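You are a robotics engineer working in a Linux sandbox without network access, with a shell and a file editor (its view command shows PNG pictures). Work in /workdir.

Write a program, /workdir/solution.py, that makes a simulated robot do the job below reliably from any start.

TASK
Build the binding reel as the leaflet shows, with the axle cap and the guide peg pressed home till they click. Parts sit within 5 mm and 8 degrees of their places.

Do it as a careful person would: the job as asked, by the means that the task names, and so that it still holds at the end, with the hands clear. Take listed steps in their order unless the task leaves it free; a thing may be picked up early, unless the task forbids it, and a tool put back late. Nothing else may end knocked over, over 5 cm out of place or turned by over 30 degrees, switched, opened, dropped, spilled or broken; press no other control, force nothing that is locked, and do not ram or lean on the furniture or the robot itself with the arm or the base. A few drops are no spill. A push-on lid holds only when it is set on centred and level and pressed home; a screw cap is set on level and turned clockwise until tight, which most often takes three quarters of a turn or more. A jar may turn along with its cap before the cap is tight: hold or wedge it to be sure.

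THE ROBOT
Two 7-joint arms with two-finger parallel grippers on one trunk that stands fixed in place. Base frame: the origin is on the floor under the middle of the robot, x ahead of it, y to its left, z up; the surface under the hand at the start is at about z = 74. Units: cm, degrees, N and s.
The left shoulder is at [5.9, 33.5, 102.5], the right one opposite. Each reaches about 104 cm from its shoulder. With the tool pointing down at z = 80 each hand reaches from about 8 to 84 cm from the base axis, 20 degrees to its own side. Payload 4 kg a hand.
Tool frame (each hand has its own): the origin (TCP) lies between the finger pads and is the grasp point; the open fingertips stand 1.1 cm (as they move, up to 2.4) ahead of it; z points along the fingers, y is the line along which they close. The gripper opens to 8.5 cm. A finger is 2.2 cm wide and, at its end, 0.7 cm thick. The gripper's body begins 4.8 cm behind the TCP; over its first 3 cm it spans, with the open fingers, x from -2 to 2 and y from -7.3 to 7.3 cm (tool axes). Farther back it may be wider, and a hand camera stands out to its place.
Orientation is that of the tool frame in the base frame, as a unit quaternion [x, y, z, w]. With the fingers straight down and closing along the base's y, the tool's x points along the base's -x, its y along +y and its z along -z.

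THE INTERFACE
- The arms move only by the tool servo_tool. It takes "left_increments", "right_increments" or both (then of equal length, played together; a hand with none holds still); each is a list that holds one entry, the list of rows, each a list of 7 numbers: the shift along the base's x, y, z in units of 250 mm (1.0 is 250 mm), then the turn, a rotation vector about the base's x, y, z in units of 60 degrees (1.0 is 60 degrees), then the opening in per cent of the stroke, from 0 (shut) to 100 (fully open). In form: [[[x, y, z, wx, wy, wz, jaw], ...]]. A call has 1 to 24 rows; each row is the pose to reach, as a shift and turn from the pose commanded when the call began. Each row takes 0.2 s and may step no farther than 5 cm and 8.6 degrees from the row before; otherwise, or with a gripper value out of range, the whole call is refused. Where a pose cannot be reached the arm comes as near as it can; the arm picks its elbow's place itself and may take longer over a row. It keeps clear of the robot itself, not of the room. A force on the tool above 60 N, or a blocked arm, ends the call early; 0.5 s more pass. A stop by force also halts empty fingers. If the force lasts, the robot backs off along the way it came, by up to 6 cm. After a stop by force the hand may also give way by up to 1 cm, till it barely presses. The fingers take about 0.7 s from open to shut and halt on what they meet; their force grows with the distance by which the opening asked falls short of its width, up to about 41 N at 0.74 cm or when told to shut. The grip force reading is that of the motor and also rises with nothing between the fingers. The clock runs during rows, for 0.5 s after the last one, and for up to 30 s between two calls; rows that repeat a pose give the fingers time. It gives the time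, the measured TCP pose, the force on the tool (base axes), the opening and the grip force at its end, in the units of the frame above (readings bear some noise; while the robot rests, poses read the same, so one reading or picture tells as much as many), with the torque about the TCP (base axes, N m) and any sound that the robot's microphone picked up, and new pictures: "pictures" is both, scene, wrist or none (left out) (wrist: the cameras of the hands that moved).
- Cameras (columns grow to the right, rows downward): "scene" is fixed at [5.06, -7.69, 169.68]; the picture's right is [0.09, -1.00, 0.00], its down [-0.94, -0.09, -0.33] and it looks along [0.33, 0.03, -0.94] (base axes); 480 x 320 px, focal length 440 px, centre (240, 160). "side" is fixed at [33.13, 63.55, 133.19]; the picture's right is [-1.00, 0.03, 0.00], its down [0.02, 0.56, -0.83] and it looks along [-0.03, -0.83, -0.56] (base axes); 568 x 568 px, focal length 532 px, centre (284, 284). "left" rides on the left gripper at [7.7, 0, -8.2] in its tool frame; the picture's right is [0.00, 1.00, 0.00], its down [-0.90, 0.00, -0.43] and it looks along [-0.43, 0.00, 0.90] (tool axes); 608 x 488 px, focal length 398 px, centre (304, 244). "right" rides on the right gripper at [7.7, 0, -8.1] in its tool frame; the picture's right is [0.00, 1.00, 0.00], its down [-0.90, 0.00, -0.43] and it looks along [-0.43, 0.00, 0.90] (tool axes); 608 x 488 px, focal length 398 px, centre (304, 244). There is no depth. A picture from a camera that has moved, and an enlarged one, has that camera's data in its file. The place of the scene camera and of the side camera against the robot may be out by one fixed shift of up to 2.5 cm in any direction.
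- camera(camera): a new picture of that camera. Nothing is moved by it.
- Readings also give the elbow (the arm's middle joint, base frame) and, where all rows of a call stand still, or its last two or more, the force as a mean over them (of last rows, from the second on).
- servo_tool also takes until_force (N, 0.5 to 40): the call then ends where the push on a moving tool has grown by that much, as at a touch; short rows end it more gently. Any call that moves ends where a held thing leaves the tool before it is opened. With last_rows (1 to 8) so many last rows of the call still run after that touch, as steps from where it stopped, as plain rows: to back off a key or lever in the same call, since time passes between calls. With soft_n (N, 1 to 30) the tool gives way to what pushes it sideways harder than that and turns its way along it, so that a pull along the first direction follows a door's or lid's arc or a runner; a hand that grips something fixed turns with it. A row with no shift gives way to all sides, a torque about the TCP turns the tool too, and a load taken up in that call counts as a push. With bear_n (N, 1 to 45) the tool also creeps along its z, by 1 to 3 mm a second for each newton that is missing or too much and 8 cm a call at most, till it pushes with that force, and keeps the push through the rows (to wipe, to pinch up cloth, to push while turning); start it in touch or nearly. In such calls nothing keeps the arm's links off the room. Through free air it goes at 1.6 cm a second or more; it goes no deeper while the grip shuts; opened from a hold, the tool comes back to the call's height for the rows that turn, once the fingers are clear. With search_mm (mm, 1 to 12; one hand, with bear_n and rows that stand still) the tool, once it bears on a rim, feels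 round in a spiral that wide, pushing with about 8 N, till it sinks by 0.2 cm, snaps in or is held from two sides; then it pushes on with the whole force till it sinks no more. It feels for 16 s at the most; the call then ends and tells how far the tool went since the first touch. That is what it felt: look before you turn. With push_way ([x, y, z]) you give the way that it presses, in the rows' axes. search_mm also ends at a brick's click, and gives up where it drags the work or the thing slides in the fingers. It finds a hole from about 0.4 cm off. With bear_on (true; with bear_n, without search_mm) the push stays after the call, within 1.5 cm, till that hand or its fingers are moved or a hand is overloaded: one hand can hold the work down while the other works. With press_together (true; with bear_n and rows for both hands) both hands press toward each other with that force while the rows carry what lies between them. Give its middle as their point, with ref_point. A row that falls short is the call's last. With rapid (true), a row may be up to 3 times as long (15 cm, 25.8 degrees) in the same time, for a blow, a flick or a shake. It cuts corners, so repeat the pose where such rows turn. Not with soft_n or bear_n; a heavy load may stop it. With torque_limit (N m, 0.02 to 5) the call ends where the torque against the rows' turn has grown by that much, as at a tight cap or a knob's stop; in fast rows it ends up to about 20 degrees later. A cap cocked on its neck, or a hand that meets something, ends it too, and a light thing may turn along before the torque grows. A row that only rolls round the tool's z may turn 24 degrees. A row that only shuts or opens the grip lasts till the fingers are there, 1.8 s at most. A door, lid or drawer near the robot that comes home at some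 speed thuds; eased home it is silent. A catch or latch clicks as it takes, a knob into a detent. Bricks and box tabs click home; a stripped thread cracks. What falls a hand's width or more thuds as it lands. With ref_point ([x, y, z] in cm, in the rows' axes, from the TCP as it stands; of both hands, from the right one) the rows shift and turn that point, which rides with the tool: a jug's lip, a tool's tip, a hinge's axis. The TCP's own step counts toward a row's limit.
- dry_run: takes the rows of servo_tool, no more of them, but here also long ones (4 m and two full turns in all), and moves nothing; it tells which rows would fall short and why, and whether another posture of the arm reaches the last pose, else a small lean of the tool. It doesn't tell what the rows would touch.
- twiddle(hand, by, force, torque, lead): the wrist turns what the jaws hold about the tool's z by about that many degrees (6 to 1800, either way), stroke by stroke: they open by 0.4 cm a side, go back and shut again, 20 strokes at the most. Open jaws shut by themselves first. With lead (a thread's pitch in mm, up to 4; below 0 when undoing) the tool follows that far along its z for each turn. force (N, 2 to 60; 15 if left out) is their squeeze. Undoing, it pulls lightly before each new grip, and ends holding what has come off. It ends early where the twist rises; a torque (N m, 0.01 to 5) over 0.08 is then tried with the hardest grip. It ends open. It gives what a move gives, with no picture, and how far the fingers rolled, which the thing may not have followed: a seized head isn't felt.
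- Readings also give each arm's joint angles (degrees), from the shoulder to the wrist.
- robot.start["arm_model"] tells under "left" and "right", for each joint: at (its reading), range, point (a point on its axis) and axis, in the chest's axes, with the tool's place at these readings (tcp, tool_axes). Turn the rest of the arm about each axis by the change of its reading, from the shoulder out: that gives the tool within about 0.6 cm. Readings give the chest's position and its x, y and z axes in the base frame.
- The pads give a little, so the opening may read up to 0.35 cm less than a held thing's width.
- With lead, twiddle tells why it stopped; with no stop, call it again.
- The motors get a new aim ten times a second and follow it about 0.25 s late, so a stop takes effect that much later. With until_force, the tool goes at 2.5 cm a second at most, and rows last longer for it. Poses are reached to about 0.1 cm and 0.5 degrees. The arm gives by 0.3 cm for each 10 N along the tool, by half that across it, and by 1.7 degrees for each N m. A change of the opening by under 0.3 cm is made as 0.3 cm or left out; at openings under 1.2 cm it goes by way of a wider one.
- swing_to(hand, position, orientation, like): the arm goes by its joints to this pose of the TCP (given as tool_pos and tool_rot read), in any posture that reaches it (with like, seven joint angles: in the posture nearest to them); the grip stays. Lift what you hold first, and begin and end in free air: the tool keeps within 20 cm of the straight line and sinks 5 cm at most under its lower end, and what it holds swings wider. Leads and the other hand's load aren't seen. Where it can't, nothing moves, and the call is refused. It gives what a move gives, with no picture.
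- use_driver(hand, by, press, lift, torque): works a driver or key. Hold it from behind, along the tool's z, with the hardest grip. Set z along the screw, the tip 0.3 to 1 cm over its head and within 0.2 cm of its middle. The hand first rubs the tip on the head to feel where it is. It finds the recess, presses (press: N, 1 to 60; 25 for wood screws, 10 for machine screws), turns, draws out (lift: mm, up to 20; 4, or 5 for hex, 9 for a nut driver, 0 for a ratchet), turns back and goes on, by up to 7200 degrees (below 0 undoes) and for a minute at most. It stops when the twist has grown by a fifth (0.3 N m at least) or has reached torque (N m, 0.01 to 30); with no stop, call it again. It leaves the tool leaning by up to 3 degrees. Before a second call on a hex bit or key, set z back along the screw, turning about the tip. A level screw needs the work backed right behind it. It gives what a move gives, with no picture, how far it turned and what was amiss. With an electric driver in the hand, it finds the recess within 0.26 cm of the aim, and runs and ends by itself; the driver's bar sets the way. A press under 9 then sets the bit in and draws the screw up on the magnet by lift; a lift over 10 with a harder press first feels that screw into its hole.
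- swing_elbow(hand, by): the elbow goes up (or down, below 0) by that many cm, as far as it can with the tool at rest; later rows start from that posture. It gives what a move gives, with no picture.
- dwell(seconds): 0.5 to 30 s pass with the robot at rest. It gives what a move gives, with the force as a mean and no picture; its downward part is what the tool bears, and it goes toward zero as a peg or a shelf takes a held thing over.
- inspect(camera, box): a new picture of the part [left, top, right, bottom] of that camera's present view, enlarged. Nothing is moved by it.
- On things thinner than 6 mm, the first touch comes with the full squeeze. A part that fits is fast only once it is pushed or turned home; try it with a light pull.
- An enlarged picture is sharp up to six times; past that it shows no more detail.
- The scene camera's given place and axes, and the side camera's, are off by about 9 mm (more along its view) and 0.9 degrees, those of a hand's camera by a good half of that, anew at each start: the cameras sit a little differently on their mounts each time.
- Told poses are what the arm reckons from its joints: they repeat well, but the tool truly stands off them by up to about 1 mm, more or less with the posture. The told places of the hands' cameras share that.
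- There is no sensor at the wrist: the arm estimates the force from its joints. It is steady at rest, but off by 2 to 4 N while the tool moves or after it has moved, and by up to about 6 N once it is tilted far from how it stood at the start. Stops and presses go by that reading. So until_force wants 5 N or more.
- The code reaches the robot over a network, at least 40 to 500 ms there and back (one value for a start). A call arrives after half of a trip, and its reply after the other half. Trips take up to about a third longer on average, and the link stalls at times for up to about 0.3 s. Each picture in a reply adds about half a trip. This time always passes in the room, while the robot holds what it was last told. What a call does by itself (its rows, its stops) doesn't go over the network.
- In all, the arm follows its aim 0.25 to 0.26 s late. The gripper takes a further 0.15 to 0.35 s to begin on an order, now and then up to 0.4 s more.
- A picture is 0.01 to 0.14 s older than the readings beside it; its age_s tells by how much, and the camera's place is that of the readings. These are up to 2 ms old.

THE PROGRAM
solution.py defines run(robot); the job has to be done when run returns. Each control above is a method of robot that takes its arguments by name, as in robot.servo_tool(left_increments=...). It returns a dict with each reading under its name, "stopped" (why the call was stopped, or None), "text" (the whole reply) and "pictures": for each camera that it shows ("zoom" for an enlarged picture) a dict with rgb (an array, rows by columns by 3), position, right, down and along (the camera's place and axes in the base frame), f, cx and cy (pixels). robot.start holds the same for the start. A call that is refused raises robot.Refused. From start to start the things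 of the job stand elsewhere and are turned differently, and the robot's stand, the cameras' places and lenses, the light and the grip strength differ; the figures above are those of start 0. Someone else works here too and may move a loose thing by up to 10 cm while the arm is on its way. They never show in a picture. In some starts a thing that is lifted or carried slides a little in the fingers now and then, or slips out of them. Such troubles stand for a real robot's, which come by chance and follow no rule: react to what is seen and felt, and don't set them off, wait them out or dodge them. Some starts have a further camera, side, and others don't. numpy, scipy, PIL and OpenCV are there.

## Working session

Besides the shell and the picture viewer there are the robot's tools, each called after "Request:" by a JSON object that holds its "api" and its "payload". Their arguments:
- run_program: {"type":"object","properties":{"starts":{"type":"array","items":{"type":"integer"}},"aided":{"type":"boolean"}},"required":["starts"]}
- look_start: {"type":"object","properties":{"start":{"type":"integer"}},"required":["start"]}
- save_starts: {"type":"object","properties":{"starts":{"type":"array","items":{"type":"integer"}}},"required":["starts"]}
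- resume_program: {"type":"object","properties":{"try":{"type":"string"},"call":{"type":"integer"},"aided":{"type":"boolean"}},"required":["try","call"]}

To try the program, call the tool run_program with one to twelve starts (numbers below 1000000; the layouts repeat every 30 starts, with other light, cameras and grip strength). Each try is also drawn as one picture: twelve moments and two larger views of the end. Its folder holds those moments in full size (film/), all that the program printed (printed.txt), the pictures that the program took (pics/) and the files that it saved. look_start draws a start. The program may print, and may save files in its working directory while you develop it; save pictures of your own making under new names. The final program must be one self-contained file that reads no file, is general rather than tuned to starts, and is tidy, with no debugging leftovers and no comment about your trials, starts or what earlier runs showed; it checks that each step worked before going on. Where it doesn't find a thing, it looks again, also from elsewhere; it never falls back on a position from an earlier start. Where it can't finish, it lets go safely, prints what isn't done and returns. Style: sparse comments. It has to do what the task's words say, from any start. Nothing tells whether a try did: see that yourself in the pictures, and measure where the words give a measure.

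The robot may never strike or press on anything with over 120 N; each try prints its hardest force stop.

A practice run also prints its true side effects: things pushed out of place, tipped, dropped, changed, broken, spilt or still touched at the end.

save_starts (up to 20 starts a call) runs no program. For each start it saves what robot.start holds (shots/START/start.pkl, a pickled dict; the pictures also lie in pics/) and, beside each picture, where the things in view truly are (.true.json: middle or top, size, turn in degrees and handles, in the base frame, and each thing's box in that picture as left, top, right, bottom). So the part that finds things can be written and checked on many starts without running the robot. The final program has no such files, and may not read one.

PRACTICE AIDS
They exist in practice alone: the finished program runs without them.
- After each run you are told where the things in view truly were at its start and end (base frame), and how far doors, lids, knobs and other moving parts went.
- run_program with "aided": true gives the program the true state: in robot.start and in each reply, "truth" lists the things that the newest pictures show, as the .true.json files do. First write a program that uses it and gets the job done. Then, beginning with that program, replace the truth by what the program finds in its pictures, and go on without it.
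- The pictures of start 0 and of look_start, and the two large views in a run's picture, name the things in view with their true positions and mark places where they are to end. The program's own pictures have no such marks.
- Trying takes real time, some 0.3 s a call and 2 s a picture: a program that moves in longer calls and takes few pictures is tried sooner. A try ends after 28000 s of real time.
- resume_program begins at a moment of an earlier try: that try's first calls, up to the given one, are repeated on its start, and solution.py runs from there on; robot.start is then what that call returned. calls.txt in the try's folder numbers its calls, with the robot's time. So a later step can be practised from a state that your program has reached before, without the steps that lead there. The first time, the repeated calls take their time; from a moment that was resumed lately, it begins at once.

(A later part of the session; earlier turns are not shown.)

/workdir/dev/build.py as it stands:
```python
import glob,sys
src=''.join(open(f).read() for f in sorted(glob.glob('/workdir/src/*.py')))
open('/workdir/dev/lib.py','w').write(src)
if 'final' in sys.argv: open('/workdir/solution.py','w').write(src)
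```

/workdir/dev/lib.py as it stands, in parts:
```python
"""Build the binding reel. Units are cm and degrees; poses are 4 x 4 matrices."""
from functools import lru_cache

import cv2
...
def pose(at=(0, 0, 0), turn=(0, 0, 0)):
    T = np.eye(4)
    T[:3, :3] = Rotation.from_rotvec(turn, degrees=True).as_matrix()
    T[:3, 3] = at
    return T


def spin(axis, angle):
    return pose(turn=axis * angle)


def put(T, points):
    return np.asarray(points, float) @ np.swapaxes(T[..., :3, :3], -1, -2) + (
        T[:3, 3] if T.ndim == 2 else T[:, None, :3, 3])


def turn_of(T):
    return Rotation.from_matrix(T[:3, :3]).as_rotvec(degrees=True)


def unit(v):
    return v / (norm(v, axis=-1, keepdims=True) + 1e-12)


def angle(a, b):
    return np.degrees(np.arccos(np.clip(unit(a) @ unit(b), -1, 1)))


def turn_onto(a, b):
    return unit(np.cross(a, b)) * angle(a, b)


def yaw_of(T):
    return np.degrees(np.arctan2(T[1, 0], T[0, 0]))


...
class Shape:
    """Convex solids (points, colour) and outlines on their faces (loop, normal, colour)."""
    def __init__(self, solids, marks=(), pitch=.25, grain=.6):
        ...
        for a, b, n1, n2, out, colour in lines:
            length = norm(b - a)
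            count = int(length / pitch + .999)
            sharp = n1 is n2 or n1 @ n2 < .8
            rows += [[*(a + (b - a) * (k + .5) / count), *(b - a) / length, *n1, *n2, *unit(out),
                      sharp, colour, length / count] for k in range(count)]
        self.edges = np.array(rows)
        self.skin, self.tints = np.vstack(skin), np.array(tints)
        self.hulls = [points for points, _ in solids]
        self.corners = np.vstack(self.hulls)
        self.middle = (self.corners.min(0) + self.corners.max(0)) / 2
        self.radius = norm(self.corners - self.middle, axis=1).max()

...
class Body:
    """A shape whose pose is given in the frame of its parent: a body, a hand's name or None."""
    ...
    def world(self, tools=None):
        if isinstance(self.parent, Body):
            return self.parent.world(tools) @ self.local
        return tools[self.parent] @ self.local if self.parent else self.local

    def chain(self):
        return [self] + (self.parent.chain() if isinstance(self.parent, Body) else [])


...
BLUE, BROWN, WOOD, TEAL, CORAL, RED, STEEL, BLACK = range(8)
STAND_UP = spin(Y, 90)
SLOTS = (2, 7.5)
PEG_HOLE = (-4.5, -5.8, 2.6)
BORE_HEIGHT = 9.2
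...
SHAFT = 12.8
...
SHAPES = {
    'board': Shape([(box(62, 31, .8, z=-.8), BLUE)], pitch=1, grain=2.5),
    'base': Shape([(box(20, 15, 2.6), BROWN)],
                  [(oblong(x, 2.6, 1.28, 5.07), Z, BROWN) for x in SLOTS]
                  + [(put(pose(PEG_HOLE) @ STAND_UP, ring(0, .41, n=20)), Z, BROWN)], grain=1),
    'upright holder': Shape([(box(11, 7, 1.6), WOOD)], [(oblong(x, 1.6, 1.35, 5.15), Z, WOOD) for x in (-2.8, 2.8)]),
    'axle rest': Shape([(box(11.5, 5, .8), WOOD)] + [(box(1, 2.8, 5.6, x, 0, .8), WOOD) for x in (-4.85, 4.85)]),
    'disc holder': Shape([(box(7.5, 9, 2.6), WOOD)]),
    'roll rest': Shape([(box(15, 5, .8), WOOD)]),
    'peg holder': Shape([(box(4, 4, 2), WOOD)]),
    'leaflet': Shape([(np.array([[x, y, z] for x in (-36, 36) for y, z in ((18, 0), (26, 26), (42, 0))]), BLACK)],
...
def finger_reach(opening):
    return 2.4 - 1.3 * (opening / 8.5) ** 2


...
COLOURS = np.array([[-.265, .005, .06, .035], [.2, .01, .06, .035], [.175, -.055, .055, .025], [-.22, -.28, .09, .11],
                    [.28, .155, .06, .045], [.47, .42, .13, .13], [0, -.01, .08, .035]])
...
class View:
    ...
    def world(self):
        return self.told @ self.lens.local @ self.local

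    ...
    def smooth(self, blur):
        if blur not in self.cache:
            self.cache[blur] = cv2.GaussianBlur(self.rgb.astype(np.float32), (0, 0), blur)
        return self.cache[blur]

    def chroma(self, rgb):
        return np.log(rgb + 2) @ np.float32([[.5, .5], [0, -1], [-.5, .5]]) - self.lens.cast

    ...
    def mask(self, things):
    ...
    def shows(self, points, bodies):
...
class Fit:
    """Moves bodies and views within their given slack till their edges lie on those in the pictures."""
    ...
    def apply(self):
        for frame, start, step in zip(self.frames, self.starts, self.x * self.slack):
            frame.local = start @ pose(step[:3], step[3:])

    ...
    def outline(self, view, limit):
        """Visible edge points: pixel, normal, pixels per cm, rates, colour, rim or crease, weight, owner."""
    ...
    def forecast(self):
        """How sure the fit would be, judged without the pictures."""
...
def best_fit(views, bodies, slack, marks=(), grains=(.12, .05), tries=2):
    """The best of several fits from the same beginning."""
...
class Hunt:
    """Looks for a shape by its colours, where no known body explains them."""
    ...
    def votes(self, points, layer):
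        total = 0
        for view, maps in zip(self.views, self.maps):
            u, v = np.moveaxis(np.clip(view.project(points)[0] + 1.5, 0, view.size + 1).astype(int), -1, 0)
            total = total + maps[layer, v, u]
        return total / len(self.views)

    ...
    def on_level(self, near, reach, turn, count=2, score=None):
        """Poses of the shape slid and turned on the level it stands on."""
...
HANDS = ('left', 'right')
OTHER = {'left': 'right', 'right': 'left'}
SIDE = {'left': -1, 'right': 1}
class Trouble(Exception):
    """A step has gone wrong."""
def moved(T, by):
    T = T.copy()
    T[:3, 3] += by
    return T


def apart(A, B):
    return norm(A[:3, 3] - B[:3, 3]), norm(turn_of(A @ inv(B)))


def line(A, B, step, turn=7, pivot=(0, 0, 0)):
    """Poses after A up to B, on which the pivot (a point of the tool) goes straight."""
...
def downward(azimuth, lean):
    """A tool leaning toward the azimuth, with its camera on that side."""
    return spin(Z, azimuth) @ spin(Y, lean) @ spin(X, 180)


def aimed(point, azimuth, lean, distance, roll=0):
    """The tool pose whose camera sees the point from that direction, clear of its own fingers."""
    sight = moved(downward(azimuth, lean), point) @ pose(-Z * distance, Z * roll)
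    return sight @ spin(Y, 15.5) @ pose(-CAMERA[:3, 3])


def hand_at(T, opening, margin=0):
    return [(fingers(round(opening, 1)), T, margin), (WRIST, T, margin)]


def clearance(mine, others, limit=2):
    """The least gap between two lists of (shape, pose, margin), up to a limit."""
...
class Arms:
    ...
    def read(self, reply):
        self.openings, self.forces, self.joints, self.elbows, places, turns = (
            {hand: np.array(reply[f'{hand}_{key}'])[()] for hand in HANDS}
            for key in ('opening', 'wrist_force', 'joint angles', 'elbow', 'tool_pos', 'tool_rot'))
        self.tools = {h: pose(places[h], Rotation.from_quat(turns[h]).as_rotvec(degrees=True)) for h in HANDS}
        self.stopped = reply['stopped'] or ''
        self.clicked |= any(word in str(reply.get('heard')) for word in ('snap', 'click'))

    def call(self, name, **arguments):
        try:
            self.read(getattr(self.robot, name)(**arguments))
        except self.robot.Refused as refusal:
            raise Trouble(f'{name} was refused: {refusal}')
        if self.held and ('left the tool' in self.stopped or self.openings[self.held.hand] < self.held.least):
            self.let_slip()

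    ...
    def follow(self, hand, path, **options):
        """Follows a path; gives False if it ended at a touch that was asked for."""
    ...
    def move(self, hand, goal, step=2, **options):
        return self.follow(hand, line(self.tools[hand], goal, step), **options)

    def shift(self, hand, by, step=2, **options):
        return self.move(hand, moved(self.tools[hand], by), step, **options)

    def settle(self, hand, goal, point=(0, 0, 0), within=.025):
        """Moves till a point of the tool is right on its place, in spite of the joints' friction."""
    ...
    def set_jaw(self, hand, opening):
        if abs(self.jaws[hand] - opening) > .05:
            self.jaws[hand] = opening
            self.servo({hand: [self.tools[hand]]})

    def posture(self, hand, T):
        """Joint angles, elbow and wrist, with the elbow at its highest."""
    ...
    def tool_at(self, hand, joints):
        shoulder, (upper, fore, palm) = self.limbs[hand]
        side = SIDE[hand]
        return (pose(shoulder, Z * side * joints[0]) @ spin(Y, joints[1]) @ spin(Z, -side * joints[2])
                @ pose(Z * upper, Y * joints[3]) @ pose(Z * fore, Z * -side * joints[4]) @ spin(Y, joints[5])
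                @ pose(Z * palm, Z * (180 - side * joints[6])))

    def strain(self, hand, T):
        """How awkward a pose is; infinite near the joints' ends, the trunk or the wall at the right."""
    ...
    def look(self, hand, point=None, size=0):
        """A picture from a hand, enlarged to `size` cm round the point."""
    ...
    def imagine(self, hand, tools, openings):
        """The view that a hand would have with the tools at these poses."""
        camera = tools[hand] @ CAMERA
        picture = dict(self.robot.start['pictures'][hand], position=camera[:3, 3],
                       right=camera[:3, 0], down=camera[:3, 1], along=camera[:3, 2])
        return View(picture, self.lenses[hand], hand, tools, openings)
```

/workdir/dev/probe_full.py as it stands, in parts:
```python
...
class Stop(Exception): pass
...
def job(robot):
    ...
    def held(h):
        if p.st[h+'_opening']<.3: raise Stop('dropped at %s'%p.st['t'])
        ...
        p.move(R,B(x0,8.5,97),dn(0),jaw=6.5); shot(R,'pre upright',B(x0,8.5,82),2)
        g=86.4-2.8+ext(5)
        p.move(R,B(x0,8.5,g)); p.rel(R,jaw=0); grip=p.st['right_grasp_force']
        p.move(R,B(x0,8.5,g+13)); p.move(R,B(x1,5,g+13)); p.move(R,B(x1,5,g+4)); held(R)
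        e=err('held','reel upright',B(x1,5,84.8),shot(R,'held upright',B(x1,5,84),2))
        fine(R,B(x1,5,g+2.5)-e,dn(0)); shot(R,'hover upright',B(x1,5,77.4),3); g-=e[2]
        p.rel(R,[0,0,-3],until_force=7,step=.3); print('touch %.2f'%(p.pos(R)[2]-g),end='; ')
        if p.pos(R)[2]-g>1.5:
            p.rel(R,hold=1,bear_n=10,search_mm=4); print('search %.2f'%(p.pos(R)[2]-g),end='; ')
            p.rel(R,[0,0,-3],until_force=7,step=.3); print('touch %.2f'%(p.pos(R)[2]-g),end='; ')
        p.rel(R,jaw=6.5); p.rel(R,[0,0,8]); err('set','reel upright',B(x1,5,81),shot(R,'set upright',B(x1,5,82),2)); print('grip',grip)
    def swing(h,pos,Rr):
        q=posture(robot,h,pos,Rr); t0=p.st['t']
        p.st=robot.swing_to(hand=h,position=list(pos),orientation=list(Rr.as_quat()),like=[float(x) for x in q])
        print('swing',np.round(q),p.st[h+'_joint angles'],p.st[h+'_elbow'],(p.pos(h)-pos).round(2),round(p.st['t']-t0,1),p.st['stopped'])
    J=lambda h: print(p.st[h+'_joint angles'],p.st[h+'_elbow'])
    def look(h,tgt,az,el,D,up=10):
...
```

```bash
cd /workdir && python3 - <<'EOF'
import re
s=open('src/a_geom.py').read()
s=s.replace("from functools import lru_cache\n","from collections import namedtuple\nfrom functools import lru_cache\nfrom itertools import product\n")
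s=s.replace("        self.hulls = [points for points, _ in solids]\n","        self.solids, self.hulls = solids, [points for points, _ in solids]\n")
s=s.replace("""    def chain(self):""","""    def rest_on(self, parent, world):
        self.parent, self.local = parent, inv(parent.world()) @ world

    def chain(self):""")
open('src/a_geom.py','w').write(s)
EOF
cat > src/d_bench.py <<'EOF'


# ---------------------------------------------------------------- the bench

TABLE = 74
HIGH = TABLE + 30
GOOD = .6
LEVEL = np.array([1, 1, 0, 0, 0, 4])

# How the kit is packed: each holder's place on the board and the parts in it.
PACKING = {
    'upright holder': ((22, 8.5, 0), [('upright', pose((x, 0, .4))) for x in (-2.8, 2.8)]),
    'axle rest': ((19, -7.5, 0), [('axle', pose((-6.85, 0, 6.14)))]),
    'disc holder': ((-21, 8.5, 0), [('disc', pose((x, 0, 4.87))) for x in (2, -2)]),
    'roll rest': ((-20, -7.5, 0), [('roll', pose((-4, 0, 3.55))), ('cap', pose((4, 0, 1.97)))]),
    'peg holder': ((-4, -9.5, 0), [('peg', pose((0, 0, .6)) @ STAND_UP)]),
}
WORK_PLACE = pose((1, 5, 0))

# How far a part may shift and turn where it sits.
PLAY = {'upright': (.03, .02, .06, .2, 1, .4), 'axle': (.25, .03, .03, 4, .4, .4), 'disc': (.2, .03, .05, 0, 2, 2),
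        'roll': (.2, .05, .1, 0, 1.5, 1.5), 'cap': (.2, .03, .03, 0, 1.5, 1.5), 'peg': (.2, .02, .02, 0, 1, 1)}


class Bench(Arms):
    """Knows what stands on the table, and finds safe ways and good views among it."""

    def __init__(self, robot):
        super().__init__(robot)
        self.board = Body('board', SHAPES['board'], None, pose((47, 0, TABLE + .8), Z * -90))
        self.base = Body('base', SHAPES['base'], self.board, WORK_PLACE)
        self.things, self.room = [], []

    def on(self, stand):
        return [body for body in self.things if body.parent is stand]

    def middle(self, body):
        return put(body.world(self.tools), body.shape.middle)

    def obstacles(self, without=()):
        without = [*without, self.held and self.held.part]
        return [(b.shape, b.world(), 0) for b in self.things + self.room if b not in without]

    def loaded(self, hand, T, margin=0):
        """The hand at a pose, with what it holds."""
        shapes = hand_at(T, self.openings[hand], margin)
        if self.held and self.held.hand == hand:
            shapes.append((self.held.part.shape, self.held.part.world({hand: T}), margin))
        return shapes

    def arm_gap(self, hand, T, other_T):
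        """The gap between the two forearms."""
        a, b = (np.linspace(*self.posture(h, tool)[1:], 8) for h, tool in ((hand, T), (OTHER[hand], other_T)))
        return norm(a[:, None] - b, axis=2).min() - 15

    def ways(self, hand, goal):
        """Ways to the goal, low ones first: up, across and down, and whether the joints swing across."""
        start = self.tools[hand]
        load = self.held.part if self.held and self.held.hand == hand else None
        pivot = put(load.world({hand: np.eye(4)}), load.shape.middle) if load else np.zeros(3)
        a, b = put(start, pivot)[2], put(goal, pivot)[2]
        step = 2 if load else 3.5
        for rise in (0, 1.5, 3, 5, 7, 10, 13, 17, 22, 28):
            level = max(a, b) + rise
            A, B = moved(start, Z * (level - a)), moved(goal, Z * (level - b))
            up, down = line(start, A, step)[:99 * (level > a + .1)], line(B, goal, step)[:99 * (level > b + .1)]
            direct = line(A, B, step, 6, pivot)
            if load or (apart(A, B)[1] < 30 and abs(self.joints[hand][2]) < 12):
                yield up, direct, down, False
            if load and apart(A, B)[1] > 100:
                half = direct[len(direct) // 2]
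                about = spin(Z, 180) @ half
                about = moved(about, put(half, pivot) - put(about, pivot))
                yield up, line(A, about, step, 6, pivot) + line(about, B, step, 6, pivot), down, False
            if min(A[2, 3], B[2, 3]) >= HIGH:
                joints = np.linspace(self.posture(hand, A)[0], self.posture(hand, B)[0], 16)
                yield up, [self.tool_at(hand, q) for q in joints], down, True

    def route(self, hand, goal, mind_other=True):
        other = OTHER[hand]
        things = self.obstacles()
        arm = self.loaded(other, self.tools[other], 2) if mind_other else []
        for up, across, down, swing in self.ways(hand, goal):
            joints = np.array([self.posture(hand, T)[0] for T in [self.tools[hand]] + up + across + down])
            if not swing and (abs(np.diff(joints, axis=0)).max() > 35
                              or any(self.strain(hand, T) == np.inf for T in across[1:])):
                continue
            if (all(clearance(self.loaded(hand, T), things + arm, 1) > .9 + 2 * swing * 0 for T in across)
                    and all(clearance(self.loaded(hand, T), things + arm, .3) > .2 for T in down)
                    and all(clearance(hand_at(T, self.openings[hand]), things + arm, .1) > 0 for T in up)
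                    and not (mind_other and any(self.arm_gap(hand, T, self.tools[other]) < 0 for T in across + down))):
                return up, across, down, swing

    def travel(self, hand, goal):
        if max(apart(self.tools[hand], goal)) < .3:
            return
        way = self.route(hand, goal)
        if not way and not (self.held and self.held.hand != hand) and self.route(hand, goal, False):
            self.park(OTHER[hand])
            way = self.route(hand, goal)
        if not way:
            raise Trouble(f'the {hand} hand has no free way')
        up, across, down, swing = way
        if swing:
            self.follow(hand, up)
            self.swing(hand, across[-1])
            self.follow(hand, down)
        else:
            self.follow(hand, up + across + down)

    def swing(self, hand, goal):
        self.call('swing_to', hand=hand, position=goal[:3, 3].tolist(), like=self.posture(hand, goal)[0].tolist(),
                  orientation=Rotation.from_matrix(goal[:3, :3]).as_quat().tolist())
        if self.stopped:
            raise Trouble(self.stopped)

    def park(self, hand):
        rest = moved(downward(0, 0), (min(self.board.local[0, 3] - 2, 48), -SIDE[hand] * 27, HIGH + 2))
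        rest[1, 3] = max(rest[1, 3] + self.board.local[1, 3] / 2, self.wall + 14)
        way = self.route(hand, rest)
        if not way:
            self.shift(hand, Z * max(HIGH - self.tools[hand][2, 3], 0))
        self.travel(hand, rest) if way else self.swing(hand, rest)

    def vantage(self, hand, point, distance, merit, visits=()):
        """Takes a free hand to the view of most merit that is clear of the other hand's coming poses."""
        other = OTHER[hand]
        visits = [self.tools[other], *visits]
        blocks = [item for T in visits for item in self.loaded(other, T, 2)] + self.obstacles()
        options = [(self.strain(hand, self.tools[hand]) - 1, self.tools[hand])]
        for azimuth, lean in product(range(0, 360, 20), (18, 36, 50, 62)):
            poses = [aimed(point, azimuth, lean, distance, roll) for roll in range(0, 360, 60)]
            options.append(min(((self.strain(hand, T), T) for T in poses), key=lambda option: option[0]))
        options = [(merit(T) - .12 * strain, T) for strain, T in options if strain < 4
                   and min(self.arm_gap(hand, T, visit) for visit in visits) > 0
                   and clearance(self.loaded(hand, T), blocks, 1.6) > 1.5]
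        for _, T in sorted(options, key=lambda option: -option[0])[:6]:
            if T is self.tools[hand] or self.route(hand, T):
                return self.travel(hand, T)
        raise Trouble(f'the {hand} hand finds no view')

    def regard(self, hand, points, distance, unlike=()):
        """A picture that shows most of the points, from a direction unlike those of other views."""
        centre = points.mean(0)

        def merit(T):
            view = self.imagine(hand, {**self.tools, hand: T}, self.openings)
            sight = view.world()[:3, 3] - centre
            novelty = min([angle(sight, v.world()[:3, 3] - centre) for v in unlike] + [55]) / 55
            return (3 * view.shows(points, self.things).mean() + novelty - abs(norm(sight) - distance) / 30
                    - .3 * SIDE[hand] * sight[1] / distance)

        self.set_jaw(hand, 0)
        self.vantage(hand, centre, distance, merit)
        return self.look(hand, centre, norm(points - centre, axis=1).max() + 2)

    def overlook(self, points, distance, unlike=()):
        """Pictures of the points from both hands."""
        views = []
        for hand in HANDS:
            views.append(self.regard(hand, points, distance, [*unlike, *views]))
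        return views

    def find_board(self, views):
        hunt = Hunt(views, self.board.shape, [])
        rim = np.vstack([np.linspace(a, b, 14) for a, b in ((X + Y, X - Y), (-X + Y, -X - Y), (X + Y, Y - X), (X - Y, -X - Y))])
        inside, outside = (np.vstack([rim * (np.array([31, 15.5, 0]) + s * d) for d in (.7, 2.5)]) for s in (-1, 1))

        def score(poses):
            return (hunt.votes(put(poses, inside), 0) - hunt.votes(put(poses, outside), 0)).mean(1) / 2

        merit, self.board.local = hunt.on_level(self.board.local, 25, 20, 3, score)[0]
        return merit > .25

    def survey(self):
        """Finds the board and the kit on it, and learns how the hand cameras sit."""
        for hand in HANDS:
            now = self.tools[hand][:3, 3]
            self.jaws[hand] = 0
            self.shift(hand, (min(44 - now[0], 0), 0, max(HIGH + 5 - now[2], 0)), 3.5)
        for ahead, distance in ((43, 50), (52, 54), (36, 54)):
            for hand in sorted(HANDS, key=lambda h: abs(self.tools[h][1, 3])):
                self.swing(hand, aimed((ahead + 4, -SIDE[hand] * 17, TABLE), 0, -8, distance))
            views = [self.look(hand) for hand in HANDS]
            if self.find_board(views):
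                break
        else:
            raise Trouble('the board is not to be seen')
        for view in views:
            seen = view.chroma(view.smooth(1.2))[view.mask([(self.board.shape, self.board.local)])]
            blue = seen[(abs(seen - COLOURS[BLUE, :2]) < .13).all(1)]
            if len(blue) > 500:
                view.lens.cast = np.median(blue, axis=0) - COLOURS[BLUE, :2]
        self.find_board(views)
        self.things = [self.board, self.base]
        self.room = [Body(name, SHAPES[name], self.board, np.eye(4)) for name in ('table', 'leaflet')]
        self.wall = self.board.local[1, 3] - 44
        for name, (place, parts) in PACKING.items():
            holder = Body(name, SHAPES[name], self.board, pose(place))
            self.things += [holder] + [Body(kind, SHAPES[kind], holder, local) for kind, local in parts]
        mounts = {lens: .5 for lens in self.lenses.values()}
        Fit(views, self.things, {self.board: (.7, .7, .1, 0, 0, 1), **mounts}, self.things[2:]).run((.25, .12))
        for stand in self.on(self.board):
            if stand is self.base or not self.refit(stand, views, .4):
                self.hunt_stand(stand, views)
        for hand in HANDS[::-1]:
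            self.park(OTHER[hand])
            for azimuth in (-80, 0, 80):
                self.travel(hand, moved(downward(azimuth, -8), put(self.board.local, (0, 1, 23))))
                views.append(self.look(hand))
        stands = {stand: LEVEL * (.6 if stand is self.base else .25) for stand in self.on(self.board)}
        Fit(views, self.things, {**mounts, self.board: (.3, .3, .2, 0, 0, .5), **stands}, self.things).run((.2, .1))
        self.face_base(views)
        Fit(views, self.things, {**mounts, self.board: (.2, .2, .2, 0, 0, .3), **stands}, self.things).run((.05,))

    def face_base(self, views):
        """Tells the base's two ends apart by its slots."""
        fits, local = [], self.base.local
        for turn in (0, 180):
            self.base.local = local @ spin(Z, turn)
            fits.append(Fit(views, self.things, {self.base: LEVEL * .3}).run())
        max(fits, key=lambda fit: fit.score).apply()

    def refit(self, stand, views, slack=.25):
        """Fits a thing that stands on the board, with its parts; tells whether it was there."""
        local, parts = stand.local, self.on(stand)
        fit = best_fit(views, self.things, {stand: LEVEL * slack}, parts)
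        there = np.average(list(fit.quality.values()), weights=np.array(list(fit.extent.values())) + 1e-6) > GOOD
        stand.local = stand.local if there else local
        return there

    def hunt_stand(self, stand, views):
        """Looks for a holder or the base round the place where it was thought to be."""
        group = [stand] + self.on(stand)
        whole = Shape([(put(inv(stand.world()) @ b.world(), points), colour)
                       for b in group for points, colour in b.shape.solids], pitch=99)
        known = [b for b in self.things[1:] if b not in group]
        local, fits = stand.local, []
        for _, T in Hunt(views, whole, known, self.board).on_level(stand.world(), 14, 180, 3):
            stand.rest_on(self.board, T)
            fits.append(Fit(views, self.things, {stand: LEVEL * .6}, group).run((.2, .1)))
        max(fits, key=lambda fit: fit.score).apply()
        if stand is self.base:
            self.face_base(views)
        if self.refit(stand, views):
            return True
        stand.local = local
        return False
EOF
cat > src/e_job.py <<'EOF'


# ---------------------------------------------------------------- gripping

Grip = namedtuple('Grip', 'cost tool point width spare short')
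Plan = namedtuple('Plan', 'hand grip before after')
Held = namedtuple('Held', 'hand part frame grip least')


def fan(point, width, closing, leans, depths, cost=0., spare=1.5, short=0., rolls=(0,)):
    """Grips from above, leaning about the closing line, whose fingertips reach `depth` past the point."""
    grips = []
    for lean, (rank, depth), sign, roll in product(leans, enumerate(depths), (1, -1), rolls):
        pointing, T = put(spin(closing, lean), -Z), np.eye(4)
        T[:3] = np.c_[np.cross(sign * closing, pointing), sign * closing, pointing,
                      point + pointing * (depth - finger_reach(width))]
        grips.append(Grip(cost + .5 * rank, spin(X, roll) @ T, finger_reach(width) - depth, width, spare, short))
    return grips


SWEEP = (0, 15, -15, 30, -30, 45, -45, 60, -60, 75, -75, 90, -90)
ROLLS = [spin(X, a) for a in range(0, 360, 15)]
HALF_TURN = [np.eye(4), spin(Z, 180)]
EITHER_WAY = [flip @ roll for flip in HALF_TURN for roll in ROLLS]

# way: how the part goes in; stages: (distance short of home to aim at, distance to go in to).
Kind = namedtuple('Kind', 'hand way stages fine home grips same seats')
KINDS = {
    'upright': Kind('right', -Z, [(2.25, 0)], .03, .15,
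                    fan((0, 0, 8.4), 5, Y, SWEEP, (1, .45, .15, -.2)) + fan((0, 0, 9), 1.17, X, SWEEP, (1,), 1.5),
                    HALF_TURN, HALF_TURN),
    'axle': Kind('right', -X, [(13.1, 11.6), (7.65, 6), (None, 0)], .04, .15,
                 fan((13.95, 0, 0), 2.1, Y, (15,), (1.4,), short=.45, spare=1.2)
                 + fan((11.3, 0, 0), 1, Y, (0,), (.7, .35), 3, short=2.9, spare=1.2, rolls=range(0, 360, 15)),
                 [np.eye(4)], ROLLS),
    'disc': Kind('left', X, [(.35, -1), (None, 0)], .05, .4, fan((0, 0, 3.9), .64, X, (0,), (.8, .4)), EITHER_WAY, ROLLS),
    'roll': Kind('left', X, [(.35, -1), (None, 0)], .08, .4, fan((0, 0, 0), 5.5, Y, SWEEP, (1.2, .7), spare=2),
                 EITHER_WAY, ROLLS),
    'cap': Kind('left', X, [(.3, -.4)], .03, .15, fan((-.3, 0, 0), 2.36, Y, SWEEP[1:], (.7, .35)), ROLLS, ROLLS),
    'peg': Kind('left', X, [(1.65, .6)], .03, .15, fan((-6.4, 0, 0), 1.8, Y, SWEEP[::2], (1.3, .6, .2)), ROLLS, ROLLS),
    'base': Kind('right', -Z, [], 0, 0, fan((4.75, 0, 2.4), 4.22, X, (0,), (.4,), spare=.55), [np.eye(4)], [np.eye(4)]),
}
CAP_DEPTH = 1.5
IN_HAND = np.array([.35, .06, .35, 1, 4, 1])


class Job(Bench):
    """Puts the parts together in the leaflet's order."""

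    def __init__(self, robot):
        super().__init__(robot)
        self.order, self.done, self.spin = [], [], np.eye(4)

    def seat(self, part):
        """Where a part belongs, as the parts before it really stand."""
        base, index = self.base.world(), self.order.index(part)
        if part.name == 'upright':
            return base @ pose((SLOTS[index], 0, .6))
        if part.name == 'peg':
            return base @ pose(PEG_HOLE - Z * 1.4) @ STAND_UP
        inner, outer = (put(upright.world(), Z * BORE_HEIGHT) for upright in self.order[:2])
        if part.name == 'axle':
            along = unit(outer - inner)
            level = pose(turn=turn_onto(base[:3, 0], along)) @ base
            return moved(level, outer + along * (.6 - SHAFT) - level[:3, 3])
        axle = self.order[2].world()
        face = put(inv(axle), inner)[0] - .6
        x = CAP_DEPTH - 1 if part.name == 'cap' else face - (.34, 2.28, 4.22)[index - 3]
        level = pose(turn=turn_onto(base[:3, 0], axle[:3, 0])) @ base
        return moved(level, put(axle, X * x) - level[:3, 3])

    def stages(self, part):
        """The stages of going in; on the axle they count from its tip."""
        stages = KINDS[part.name].stages
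        if part.name not in ('disc', 'roll', 'cap'):
            return stages
        mouth = put(inv(self.order[2].world()), self.seat(part)[:3, 3])[0] + part.shape.corners[:, 0].max()
        return [(mouth + stages[0][0], mouth + stages[0][1])] + stages[1:]

    def offset(self, part):
        """How far the part is short of its seat, how far to the side, and how far turned."""
        kind, rel = KINDS[part.name], inv(self.seat(part)) @ part.world(self.tools)
        short = -rel[:3, 3] @ kind.way
        turn = angle(rel[:3, :3] @ kind.way, kind.way)
        if part.name == 'upright':
            turn = max(turn, 90 - abs(angle(rel[:3, 0], X) - 90))
        return short, norm(rel[:3, 3] + short * kind.way), turn

    def carrying(self, goal):
        """The tool pose that brings the held part to a goal."""
        return goal @ inv(self.held.part.world({self.held.hand: np.eye(4)}))

    def station(self, part, short):
        return self.carrying(self.seat(part) @ self.spin @ pose(-short * KINDS[part.name].way))

    def plan(self, part, start, goals, strokes, hands=HANDS):
        """The best hand and grip to take a part from a start to one of the goals."""
        kind, things, options = KINDS[part.name], self.obstacles([part]), []
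        for hand, grip in product(hands, kind.grips):
            ends = []
            for poses in ([start @ same for same in kind.same], goals):
                tools = [(k, P, P @ grip.tool) for k, P in enumerate(poses)]
                tools = [(self.strain(hand, T), k, P, T) for k, P, T in tools if T[2, 2] < -.2]
                ends.append(sorted([end for end in tools if end[0] < 5], key=lambda end: end[0])[:7])
            for take, give in product(*ends):
                twist = abs(self.posture(hand, take[3])[0] - self.posture(hand, give[3])[0]).max()
                cost = grip.cost + take[0] + give[0] + twist / 150 + 1.5 * (hand != kind.hand)
                options.append((cost, hand, grip, take, give))
        gaps = {}

        def gap(grip, end, strokes):
            _, _, P, T = end
            key = (T.tobytes(), len(strokes))
            if key not in gaps:
                wide, gaps[key] = grip.width + grip.spare, .6
                trials = [(moved(T, -P[:3, :3] @ kind.way * (d + grip.short * (d == 0))), grip.width) for d in strokes]
                T = trials[0][0] if trials else T
                trials += [(T, grip.width), (T, wide), (T @ pose(-Z * 3), wide), (T @ pose(-Z * 8), wide)]
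                for tool, opening in trials:
                    if gaps[key] > .08:
                        gaps[key] = clearance(hand_at(tool, opening), things, gaps[key])
            return gaps[key]

        best = (np.inf, None)
        for cost, hand, grip, take, give in sorted(options, key=lambda option: option[0]):
            if cost > best[0]:
                break
            if gap(grip, take, ()) > .08 and gap(grip, give, strokes) > .08:
                cost += 1.2 - gap(grip, take, ()) / 2 - 1.5 * gap(grip, give, strokes)
                best = min(best, (cost, Plan(hand, grip, take[1], give[1])), key=lambda option: option[0])
        return best[1]

    def take(self, part, plan):
        """Has a last look at the part from just above, and grips it."""
        hand, grip, kind = plan.hand, plan.grip, KINDS[part.name]
        stand = part if part is self.base else part.parent
        self.set_jaw(hand, grip.width + grip.spare)
        tool = kind.same[plan.before] @ grip.tool
        aim = part.world() @ tool
        self.travel(hand, aim @ pose(-Z * 9))
        view = self.look(hand, self.middle(part), part.shape.radius + 4)
        if not self.refit(stand, [view]) or not self.confirm(part, [view]):
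            raise Missing(f'the {part.name} is not where it was')
        goal = part.world() @ tool
        if apart(aim, goal)[0] > 1.5 or apart(aim, goal)[1] > 8:
            raise Trouble(f'the {part.name} has moved')
        self.move(hand, goal @ pose(-Z * 6), 3)
        if not self.move(hand, goal @ pose(-Z * .1), .5, until_force=9):
            self.shift(hand, -goal[:3, 2] * 7)
            raise Missing(f'something is in the way at the {part.name}')
        self.settle(hand, goal, within=.06)
        self.set_jaw(hand, grip.width - 1.3)
        if not -.45 < self.openings[hand] - grip.width < .25:
            self.draw_back(hand, grip)
            raise Missing(f'the {part.name} was not gripped')
        frame = Body('grip', None, hand, pose(Z * grip.point))
        part.local = inv(frame.world(self.tools)) @ part.world() @ kind.same[plan.before]
        part.parent = frame
        self.held = Held(hand, part, frame, grip, max(grip.width - .8, .2))

    def confirm(self, part, views):
        if part is self.base:
            return True
        fit = Fit(views, self.things, {part: PLAY[part.name]}, [part.parent][:bool(part.parent.shape)]).run()
        return fit.quality[part] > GOOD - .1

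    def draw_back(self, hand, grip):
        self.set_jaw(hand, grip.width + grip.spare)
        self.shift(hand, -self.tools[hand][:3, 2] * 7)

    def release(self, onto):
        held, self.held = self.held, None
        held.part.rest_on(onto, held.part.world(self.tools))
        self.draw_back(held.hand, held.grip)

    def let_slip(self):
        held, self.held = self.held, None
        self.lay(held.part, held.part.world(self.tools))
        raise Missing(f'the {held.part.name} slipped from the fingers')

    def lay(self, part, T):
        """Notes a part as lying loose."""
        if part is self.base:
            return part.rest_on(self.board, T)
        spot = Body('spot', None, self.board, pose(put(inv(self.board.local) @ T, part.shape.middle)))
        part.rest_on(spot, T)

    def slack(self, part, pushed=0.):
        slack = {self.base: np.array([.12 + pushed, .12 + pushed / 3, 0, 0, 0, .4 + 2 * pushed])}
        slack.update({body: np.array(PLAY[body.name]) for body in self.on(self.base)})
        for body in set(slack) & set(self.order[2:7]):
            slack[body][0] += pushed
        if self.held:
            slack[self.held.frame] = IN_HAND
        return slack

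    def focus(self, part, short):
        """The middle and size of what has to be seen while a part goes in."""
        P = self.seat(part) @ pose(-short * KINDS[part.name].way)
        centre, size = {'upright': (Z * 3.5, 7.5), 'axle': (X * 4.5, 9), 'disc': (X * 1.5, 6), 'roll': (X * 2, 6),
                        'cap': (X * 2, 5), 'peg': (-X * 2, 5.5)}[part.name]
        return put(P, centre), size

    def watch(self, part):
        """Sets the free hand where its camera best completes that of the working hand."""
        hand, other = self.held.hand, OTHER[self.held.hand]
        hovers = [hover for hover, _ in self.stages(part) if hover]
        visits = [self.station(part, short) for short in (hovers[0] + 1.5, hovers[-1], 0)]
        visits += [moved(T, Z * 7) for T in (visits[0], visits[-1], self.tools[hand])]
        visits += line(visits[-1], visits[3], 6, 90)[:-1]
        across = np.eye(3) - np.outer(*[self.seat(part)[:3, :3] @ KINDS[part.name].way] * 2)
        target = self.base if part.name in ('upright', 'peg') else self.order[0 if part.name == 'axle' else 2]

        def merit(T):
            doubts = []
            for hover in hovers:
                tools = {hand: self.station(part, hover), other: T}
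                views = [self.imagine(h, tools, self.openings) for h in HANDS]
                fit = Fit(views, self.things, self.slack(part), [part]).forecast()
                doubt = fit.doubt(part, target, part.world(tools)[:3, 3], tools)
                doubts.append(np.trace(across @ doubt @ across) + .2 * np.trace(doubt))
            return -np.log(max(doubts)) / 2

        self.set_jaw(other, 0)
        self.vantage(other, self.focus(part, np.mean(hovers))[0], 29, merit, visits)

    def measure(self, part, pushed=0.):
        """Fits the part and the assembly in pictures from both hands."""
        centre, size = self.focus(part, self.offset(part)[0])
        views = [self.look(hand, centre, size) for hand in HANDS]
        for wider, tries in ((1, 1), (2, 3)):
            slack = self.slack(part, pushed)
            starts = {frame: frame.local for frame in slack}
            for frame in {self.base, self.held.frame if self.held else part}:
                slack[frame] = slack[frame] * wider
            fit = best_fit(views, self.things, slack, [part], ((.12, .05), (.25, .12, .05))[wider - 1], tries)
            if min(fit.quality[part], fit.quality[self.base]) > (.8 if wider == 1 else GOOD):
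                return self.offset(part)
            for frame, local in starts.items():
                frame.local = local
        raise Missing(f'the {part.name} is not seen where it should be')

    def align(self, part, hover):
        kind, hand = KINDS[part.name], self.held.hand
        for _ in range(5):
            if kind.seats is ROLLS:
                rel = inv(self.seat(part)) @ part.world(self.tools)
                self.spin = spin(X, np.degrees(np.arctan2(rel[2, 1], rel[1, 1])))
            self.settle(hand, self.station(part, hover), part.world({hand: np.eye(4)})[:3, 3], kind.fine * .7)
            short, aside, turn = self.measure(part)
            if aside < kind.fine and turn < 25 * kind.fine and abs(short - hover) < .15:
                return

    def way(self, part):
        return self.seat(part)[:3, :3] @ KINDS[part.name].way

    def insert(self, part):
        hand, grip, stages = self.held.hand, self.held.grip, self.stages(part)
        self.watch(part)
        self.travel(hand, self.station(part, stages[0][0] + 1.8))
        self.measure(part, .1)
        for hover, inside in stages:
            inside = max(inside, grip.short)
            for _ in range(4):
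                if hover:
                    self.align(part, hover)
                began = self.offset(part)[0]
                if self.advance(part, inside) < inside + .3:
                    break
                self.shift(hand, -self.way(part) * max((hover or began) - self.offset(part)[0], .5), .5)
            else:
                raise Trouble(f'the {part.name} does not go in')
        if part.name in ('cap', 'peg'):
            self.snap(part)
        self.release(self.base)

    def advance(self, part, inside):
        """Moves the held part straight in; gives how far it is then short of home."""
        hand, way = self.held.hand, self.way(part)
        stroke = self.offset(part)[0] - inside
        if way[2] > -.5:
            self.shift(hand, way * stroke, .15 if stroke < 2 else .35, until_force=8)
            return self.measure(part, min(stroke / 2, .6))[0]
        self.shift(hand, way * (stroke + .1), .12, until_force=7)
        if self.offset(part)[0] > inside + .5:
            self.servo({hand: [self.tools[hand]]}, bear_n=10, search_mm=3)
            if self.offset(part)[0] < stroke + inside - .5:
                self.shift(hand, way * max(self.offset(part)[0] - inside + .1, 0), .12, until_force=7)
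        return self.measure(part)[0]

    def reach_for(self, hands, part, point, way, stroke):
        """Brings a hand's shut fingertips to a point of a part, to push it that way; gives the hand."""
        tip, things, options = finger_reach(0), self.obstacles([part]), []
        if way[2] < -.5:
            poses = [(downward(azimuth, lean), Z * tip) for azimuth in range(0, 360, 30) for lean in (0, 15, -15)]
        else:
            heading = np.degrees(np.arctan2(way[1], way[0]))
            poses = [(downward(heading + 90 - 90 * s, -s * lean), (1.1 * s, 0, tip - .3))
                     for s in (1, -1) for lean in (10, 20, 30, 45)]
        for hand, (T, touch) in product(hands, poses):
            T = moved(T, point - put(T, touch))
            gap = min(clearance(hand_at(moved(T, way * d), 0), things, .6) for d in (-2, 0, stroke))
            gap = min(gap, clearance(hand_at(moved(T, -way * .8), 0), [(part.shape, part.world(self.tools), 0)], .6))
            if gap > .1:
                options.append((self.strain(hand, T) - 2 * gap + hands.index(hand), hand, T))
        if not options or min(option[0] for option in options) == np.inf:
            raise Trouble(f'the {part.name} cannot be reached for a push')
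        _, hand, T = min(options, key=lambda option: option[0])
        self.set_jaw(hand, 0)
        self.travel(hand, moved(T, -way * 2))
        self.settle(hand, moved(T, -way * .4), within=.05)
        self.shift(hand, way * .3, .2)
        return hand

    def handle(self, part):
        """The point at which a part is pushed home."""
        level = self.seat(part)
        level[:3, 3] = part.world()[:3, 3]
        return put(level, {'upright': Z * 11.2, 'axle': X * 13.55, 'disc': (-.32, 0, 1.6), 'roll': (-1.6, 0, 1.3),
                           'cap': -X, 'peg': -X * 7.2}[part.name])

    def push_home(self, part):
        hands = sorted(HANDS, key=lambda hand: hand != KINDS[part.name].hand)
        way, stroke = self.way(part), self.offset(part)[0]
        hand = self.reach_for(hands, part, self.handle(part), way, stroke)
        if part.name in ('cap', 'peg'):
            self.snap(part, hand)
        else:
            self.shift(hand, way * (stroke + .2), .15, until_force=10)
        part.rest_on(self.base, moved(part.world(), way * stroke))
        self.shift(hand, -way * 1.2)
        self.shift(hand, -self.tools[hand][:3, 2] * 6)

    def snap(self, part, hand=None):
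        """Presses the cap or the peg till it clicks; the other hand backs the axle."""
        hand = hand or self.held.hand
        way, stroke = self.way(part), max(self.offset(part)[0], 0)
        ways = {hand: way}
        if part.name == 'cap':
            axle = self.order[2]
            ways[self.reach_for([OTHER[hand]], axle, self.handle(axle), -way, .3)] = -way
        began, rest, gone = dict(self.tools), dict(self.forces), dict.fromkeys(ways, 0.)
        force = 0
        for _ in range(60):
            steps = {h: .08 * (h == hand or force > 4) for h in ways}
            self.servo({h: [moved(self.tools[h], ways[h] * steps[h])] * 2 for h in ways})
            gone = {h: gone[h] + steps[h] for h in ways}
            force = max(abs((self.forces[h] - rest[h]) @ way) for h in ways)
            closed = sum((self.tools[h] - began[h])[:3, 3] @ ways[h] for h in ways)
            if self.clicked or self.stopped or force > 50 or closed > stroke + .8:
                break
        eased = {h: max(gone[h] - (self.tools[h] - began[h])[:3, 3] @ ways[h], 0) for h in ways}
        self.servo({h: line(self.tools[h], moved(self.tools[h], -ways[h] * eased[h]), 9) * 3 for h in ways})
        if part.name == 'cap':
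            self.shift(OTHER[hand], way * 1.2)
            self.shift(OTHER[hand], -self.tools[OTHER[hand]][:3, 2] * 6)

    def secure(self, part):
        """Checks a part that has been put in, and pushes it, or the axle, the rest of the way."""
        for _ in range(4):
            self.measure(part, .1)
            loose = [p for p in [*self.order[2:3][:self.order.index(part) > 2], part]
                     if self.offset(p)[0] > KINDS[p.name].home + .1 * (p is not part)]
            if part.name in ('cap', 'peg') and not self.clicked and part not in loose:
                loose.append(part)
            if not loose:
                return
            self.push_home(loose[0])
        raise Trouble(f'the {part.name} is not home')

    def fetch(self, part):
        kind, seat = KINDS[part.name], self.seat(part)
        hover = self.stages(part)[0][0]
        plan = self.plan(part, part.world(), [seat @ spin for spin in kind.seats], (0, hover / 2, hover + 1.8))
        if not plan:
            raise Trouble(f'there is no grip on the {part.name}')
        self.take(part, plan)
        self.spin, self.clicked = kind.seats[plan.after], False

    def set_base(self):
        """Brings the base to the middle of the board, with its slots to the right."""
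        distance, turn = apart(self.base.local, WORK_PLACE)
        if distance < 6 and turn < 15:
            return
        goal = self.board.local @ WORK_PLACE
        plan = self.plan(self.base, self.base.world(), [goal], (0,))
        if not plan:
            raise Trouble('there is no grip on the base')
        self.take(self.base, plan)
        self.travel(plan.hand, moved(self.carrying(goal), Z * 1.2))
        self.shift(plan.hand, -Z * 1.3, .15, until_force=8)
        self.release(self.board)
        self.base.local = pose((*self.base.local[:2, 3], 0), Z * yaw_of(self.base.local))
        if not self.refit(self.base, [self.look(plan.hand)], .6):
            raise Missing('the base is not where it was set down')

    def mount(self, part):
        if part.name == 'upright' and not self.done:
            self.set_base()
        if not self.held and part.parent is not self.base:
            self.fetch(part)
        if self.held:
            self.insert(part)
        self.secure(part)
        self.done.append(part)

    def build(self):
        self.survey()
        uprights, axle, discs, roll, cap, peg = ([b for b in self.things if b.name == name]
                                                 for name in ('upright', 'axle', 'disc', 'roll', 'cap', 'peg'))
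        self.order = uprights + axle + discs[:1] + roll + discs[1:] + cap + peg
        for part in self.order:
            self.mount(part)


class Missing(Trouble):
    """A thing is not where it was thought to be."""


def run(robot):
    job = Job(robot)
    try:
        job.build()
    except Trouble as trouble:
        print('Not done:', trouble)
        return
    for hand in HANDS:
        job.park(hand)
EOF
cat > dev/wrap.py <<'EOF'
"""dev wrapper: logs calls, fits and overlays. Output -> trace.txt, fits/*.jpg, log.pkl"""
import sys,os,time,pickle,traceback
sys.path.insert(0,'/workdir/dev')
import lib
from lib import *
np.set_printoptions(precision=2,suppress=True,linewidth=200)
def six(T): return np.r_[T[:3,3],turn_of(T)]
class Log:
    def __init__(s,robot):
        s._r=robot; s.start=robot.start; s.Refused=robot.Refused; s.n=0; s.t=0; s.truth={}; s.hook=None
    def __getattr__(s,n):
        def f(**k):
            if s.hook: k=s.hook(n,k) or k
            s.n+=1
            r=getattr(s._r,n)(**k); s.t=r.get('t',s.t); s.last=r
            if r.get('truth'): s.truth=r['truth']
            if r.get('stopped'): say('   stop:',r['stopped'][:110])
            if r.get('heard'): say('   heard:',r['heard'])
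            if 'search_mm' in k: say('   search:',r['text'][:200].replace('\n',' | '))
            return r
        return f
F=None; ROB=None; JOB=None; DEPTH=0; NFIT=0
def say(*a):
    print('%4d %6.1f'%(ROB.n,ROB.t),' '*DEPTH,*a,file=F,flush=True)
def overlay(fit):
    ims=[]
    for v in fit.views:
        uv=fit.outline(v,9999)[0]; im=v.rgb.copy()
        for p in uv: cv2.circle(im,tuple((p*16).round().astype(int)),9,(255,0,255),-1,cv2.LINE_AA,4)
        ims.append(cv2.resize(im,(608,488)))
    while len(ims)>2 and len(ims)%4: ims.append(ims[0]*0)
    return np.hstack(ims) if len(ims)<=2 else cv2.resize(np.vstack([np.hstack(ims[i:i+4]) for i in range(0,len(ims),4)]),None,fx=.6,fy=.6,interpolation=cv2.INTER_AREA)
def short(a):
    if isinstance(a,Body): return a.name
    if isinstance(a,np.ndarray) and a.shape==(4,4):
        L=inv(JOB.board.local)@a; return 'P%s lean%.0f cam%.0f'%(L[:3,3].round(1),angle(a[:3,2],-Z),yaw_of(L))
    if isinstance(a,Plan): return 'plan(%s c%.1f w%.1f)'%(a.hand,a.grip.cost,a.grip.width)
    if isinstance(a,(float,np.floating)): return '%.2f'%a
    if isinstance(a,tuple): return '('+' '.join(map(short,a))+')'
    if isinstance(a,list) or callable(a) or isinstance(a,np.ndarray) and a.size>3: return '.'
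    return str(a)
def trace(cls,name,enter=True):
    old=getattr(cls,name)
    def f(self,*a,**k):
        global DEPTH
        t=time.process_time()
        if enter: say(name,*map(short,a))
        DEPTH+=1
        try: r=old(self,*a,**k)
        finally: DEPTH-=1
        if r is not None or not enter: say(name,*(() if enter else map(short,a)),'->',short(r),'cpu%.1f'%(time.process_time()-t))
        return r
    setattr(cls,name,f)
def patch():
    run0=Fit.run
    def frun(self,*a,**k):
        global NFIT
        pre=[f.local for f in self.frames]
        r=run0(self,*a,**k); NFIT+=1
        q=' '.join('%s:%.2f/%.0f'%(b.name[:7],self.quality[b],self.extent[b]) for b in self.shown if self.extent[b]>0)
        mv=' '.join('%s%s'%(getattr(f,'name','lens')[:6],(x*s).round(2)) for f,x,s in zip(self.frames,self.x,self.slack) if not isinstance(f,View) and (abs(x*s)[:3].max()>.12 or abs(x*s)[3:].max()>1.2))
        say('fit#%d'%NFIT,q,'|',mv)
        cv2.imwrite('fits/%03d.jpg'%NFIT,overlay(self)[...,::-1],[1,88])
        return r
    Fit.run=frun
    for n in ('survey','mount','fetch','take','insert','watch','align','advance','secure','push_home','snap','release','set_base','park','hunt_stand','reach_for','recover','find','regrip','review','set_down','regard'):
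        if hasattr(Job,n): trace(Job,n)
    for n in ('measure','plan','find_board','refit'): trace(Job,n,False)
    tr0=Job.travel
    def travel(self,hand,goal):
        t=time.process_time(); t0=ROB.t
        try: tr0(self,hand,goal)
        finally: say('travel',hand,short(goal),'j',self.joints[hand].round().astype(int),'elbow y %.0f'%(self.elbows[hand][1]-self.board.local[1,3]),'%.0fs cpu%.1f'%(ROB.t-t0,time.process_time()-t))
    Job.travel=travel
    sv0=Job.servo
    def servo(self,paths,**o):
        sv0(self,paths,**o)
        if sys._getframe(1).f_code.co_name=='snap' or o:
            B=inv(self.base.world(self.tools)) if self.things else np.eye(4)
            say('  servo',o,*['%s %s F%s'%(h[0],put(B,self.tools[h][:3,3]),(B[:3,:3]@self.forces[h]).round(0)) for h in paths])
    Job.servo=servo
    init0=Job.__init__
    def init(self,robot):
        global JOB
        JOB=self; init0(self,robot)
    Job.__init__=init
    ti=Trouble.__init__
    def tinit(self,*a):
        Exception.__init__(self,*a); say('!!',type(self).__name__,*a)
    Trouble.__init__=tinit
def main(robot,extra=None):
    global F,ROB
    os.makedirs('fits',exist_ok=True); F=open('trace.txt','w'); ROB=Log(robot); patch()
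    if extra: extra(sys.modules[__name__])
    t=time.time()
    try: lib.run(ROB)
    except Exception: say(traceback.format_exc()); print(traceback.format_exc()[-600:])
    print('calls',ROB.n,'t %.0f'%ROB.t,'real %.0f'%(time.time()-t),'cpu %.0f'%time.process_time(),'done',len(JOB.done))
EOF
cat > solution.py <<'EOF'
import sys; sys.path.insert(0,'/workdir/dev')
import wrap
def run(robot): wrap.main(robot)
EOF
python3 dev/build.py && python3 -c "
import sys,time; sys.path.insert(0,'dev'); t=time.time(); import lib; print(time.time()-t,{k:len(v.grips) for k,v in lib.KINDS.items()})"
```

```text
0.7205870151519775 {'upright': 130, 'axle': 98, 'disc': 4, 'roll': 52, 'cap': 48, 'peg': 42, 'base': 2}
```

Request:
{"api": "run_program", "payload": {"starts": [1]}}

```text
start 1: the program ran to its end; ended at 28 s after 8 calls; force stops 0; side effects: none; picture: runs/017_start1/film.png
truly, at the start (base frame, cm): reel base middle [50.4, 9.6, 76.1], turned -91.0 degrees; reel upright middle [53.7, -8.6, 80.8], turned -91.0 degrees; reel upright middle [53.6, -14.2, 80.8], turned -91.0 degrees; crank axle middle [37.6, -9.8, 79.0], turned -89.0 degrees; reel disc middle [54.1, 33.6, 79.6], turned 2.0 degrees; reel disc middle [54.1, 29.6, 79.6], turned 2.0 degrees; coral binding roll middle [38.2, 34.7, 78.3], turned 63.0 degrees; axle cap middle [38.1, 26.7, 76.8], turned 168.0 degrees; guide peg middle [35.9, 14.8, 79.0], turned -91.0 degrees; axle rest middle [37.7, -8.3, 78.0], turned -91.0 degrees; disc holder middle [54.1, 31.6, 76.1], turned -91.0 degrees; roll rest middle [38.1, 30.7, 75.3], turned -91.0 degrees; upright holder middle [53.6, -11.4, 75.6], turned -91.0 degrees; blue project board middle [45.4, 10.7, 74.4], turned -91.0 degrees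; peg holder middle [35.9, 14.8, 75.8], turned -91.0 degrees; binding reel leaflet middle [77.6, -3.0, 87.3], turned -91.0 degrees
truly, at the end (base frame, cm): reel base middle [50.4, 9.6, 76.1], turned -91.0 degrees; reel upright middle [53.7, -8.6, 80.8], turned -91.0 degrees; reel upright middle [53.6, -14.2, 80.8], turned -91.0 degrees; crank axle middle [37.6, -9.8, 79.0], turned -89.0 degrees; reel disc middle [54.1, 33.6, 79.6], turned 2.0 degrees; reel disc middle [54.1, 29.6, 79.6], turned 2.0 degrees; coral binding roll middle [38.2, 34.7, 78.3], turned 63.0 degrees; axle cap middle [38.1, 26.7, 76.8], turned 168.0 degrees; guide peg middle [35.9, 14.8, 79.0], turned -91.0 degrees; roll rest middle [38.1, 30.7, 75.3], turned -91.0 degrees; disc holder middle [54.1, 31.6, 76.1], turned -91.0 degrees; peg holder middle [35.9, 14.8, 75.8], turned -91.0 degrees; axle rest middle [37.7, -8.3, 78.0], turned -91.0 degrees; blue project board middle [45.4, 10.7, 74.4], turned -91.0 degrees; upright holder middle [53.6, -11.4, 75.6], turned -91.0 degrees
Not done: swing_to was refused: it found no way there; nothing moved
calls 8 t 28 real 29 cpu 7 done 0
```

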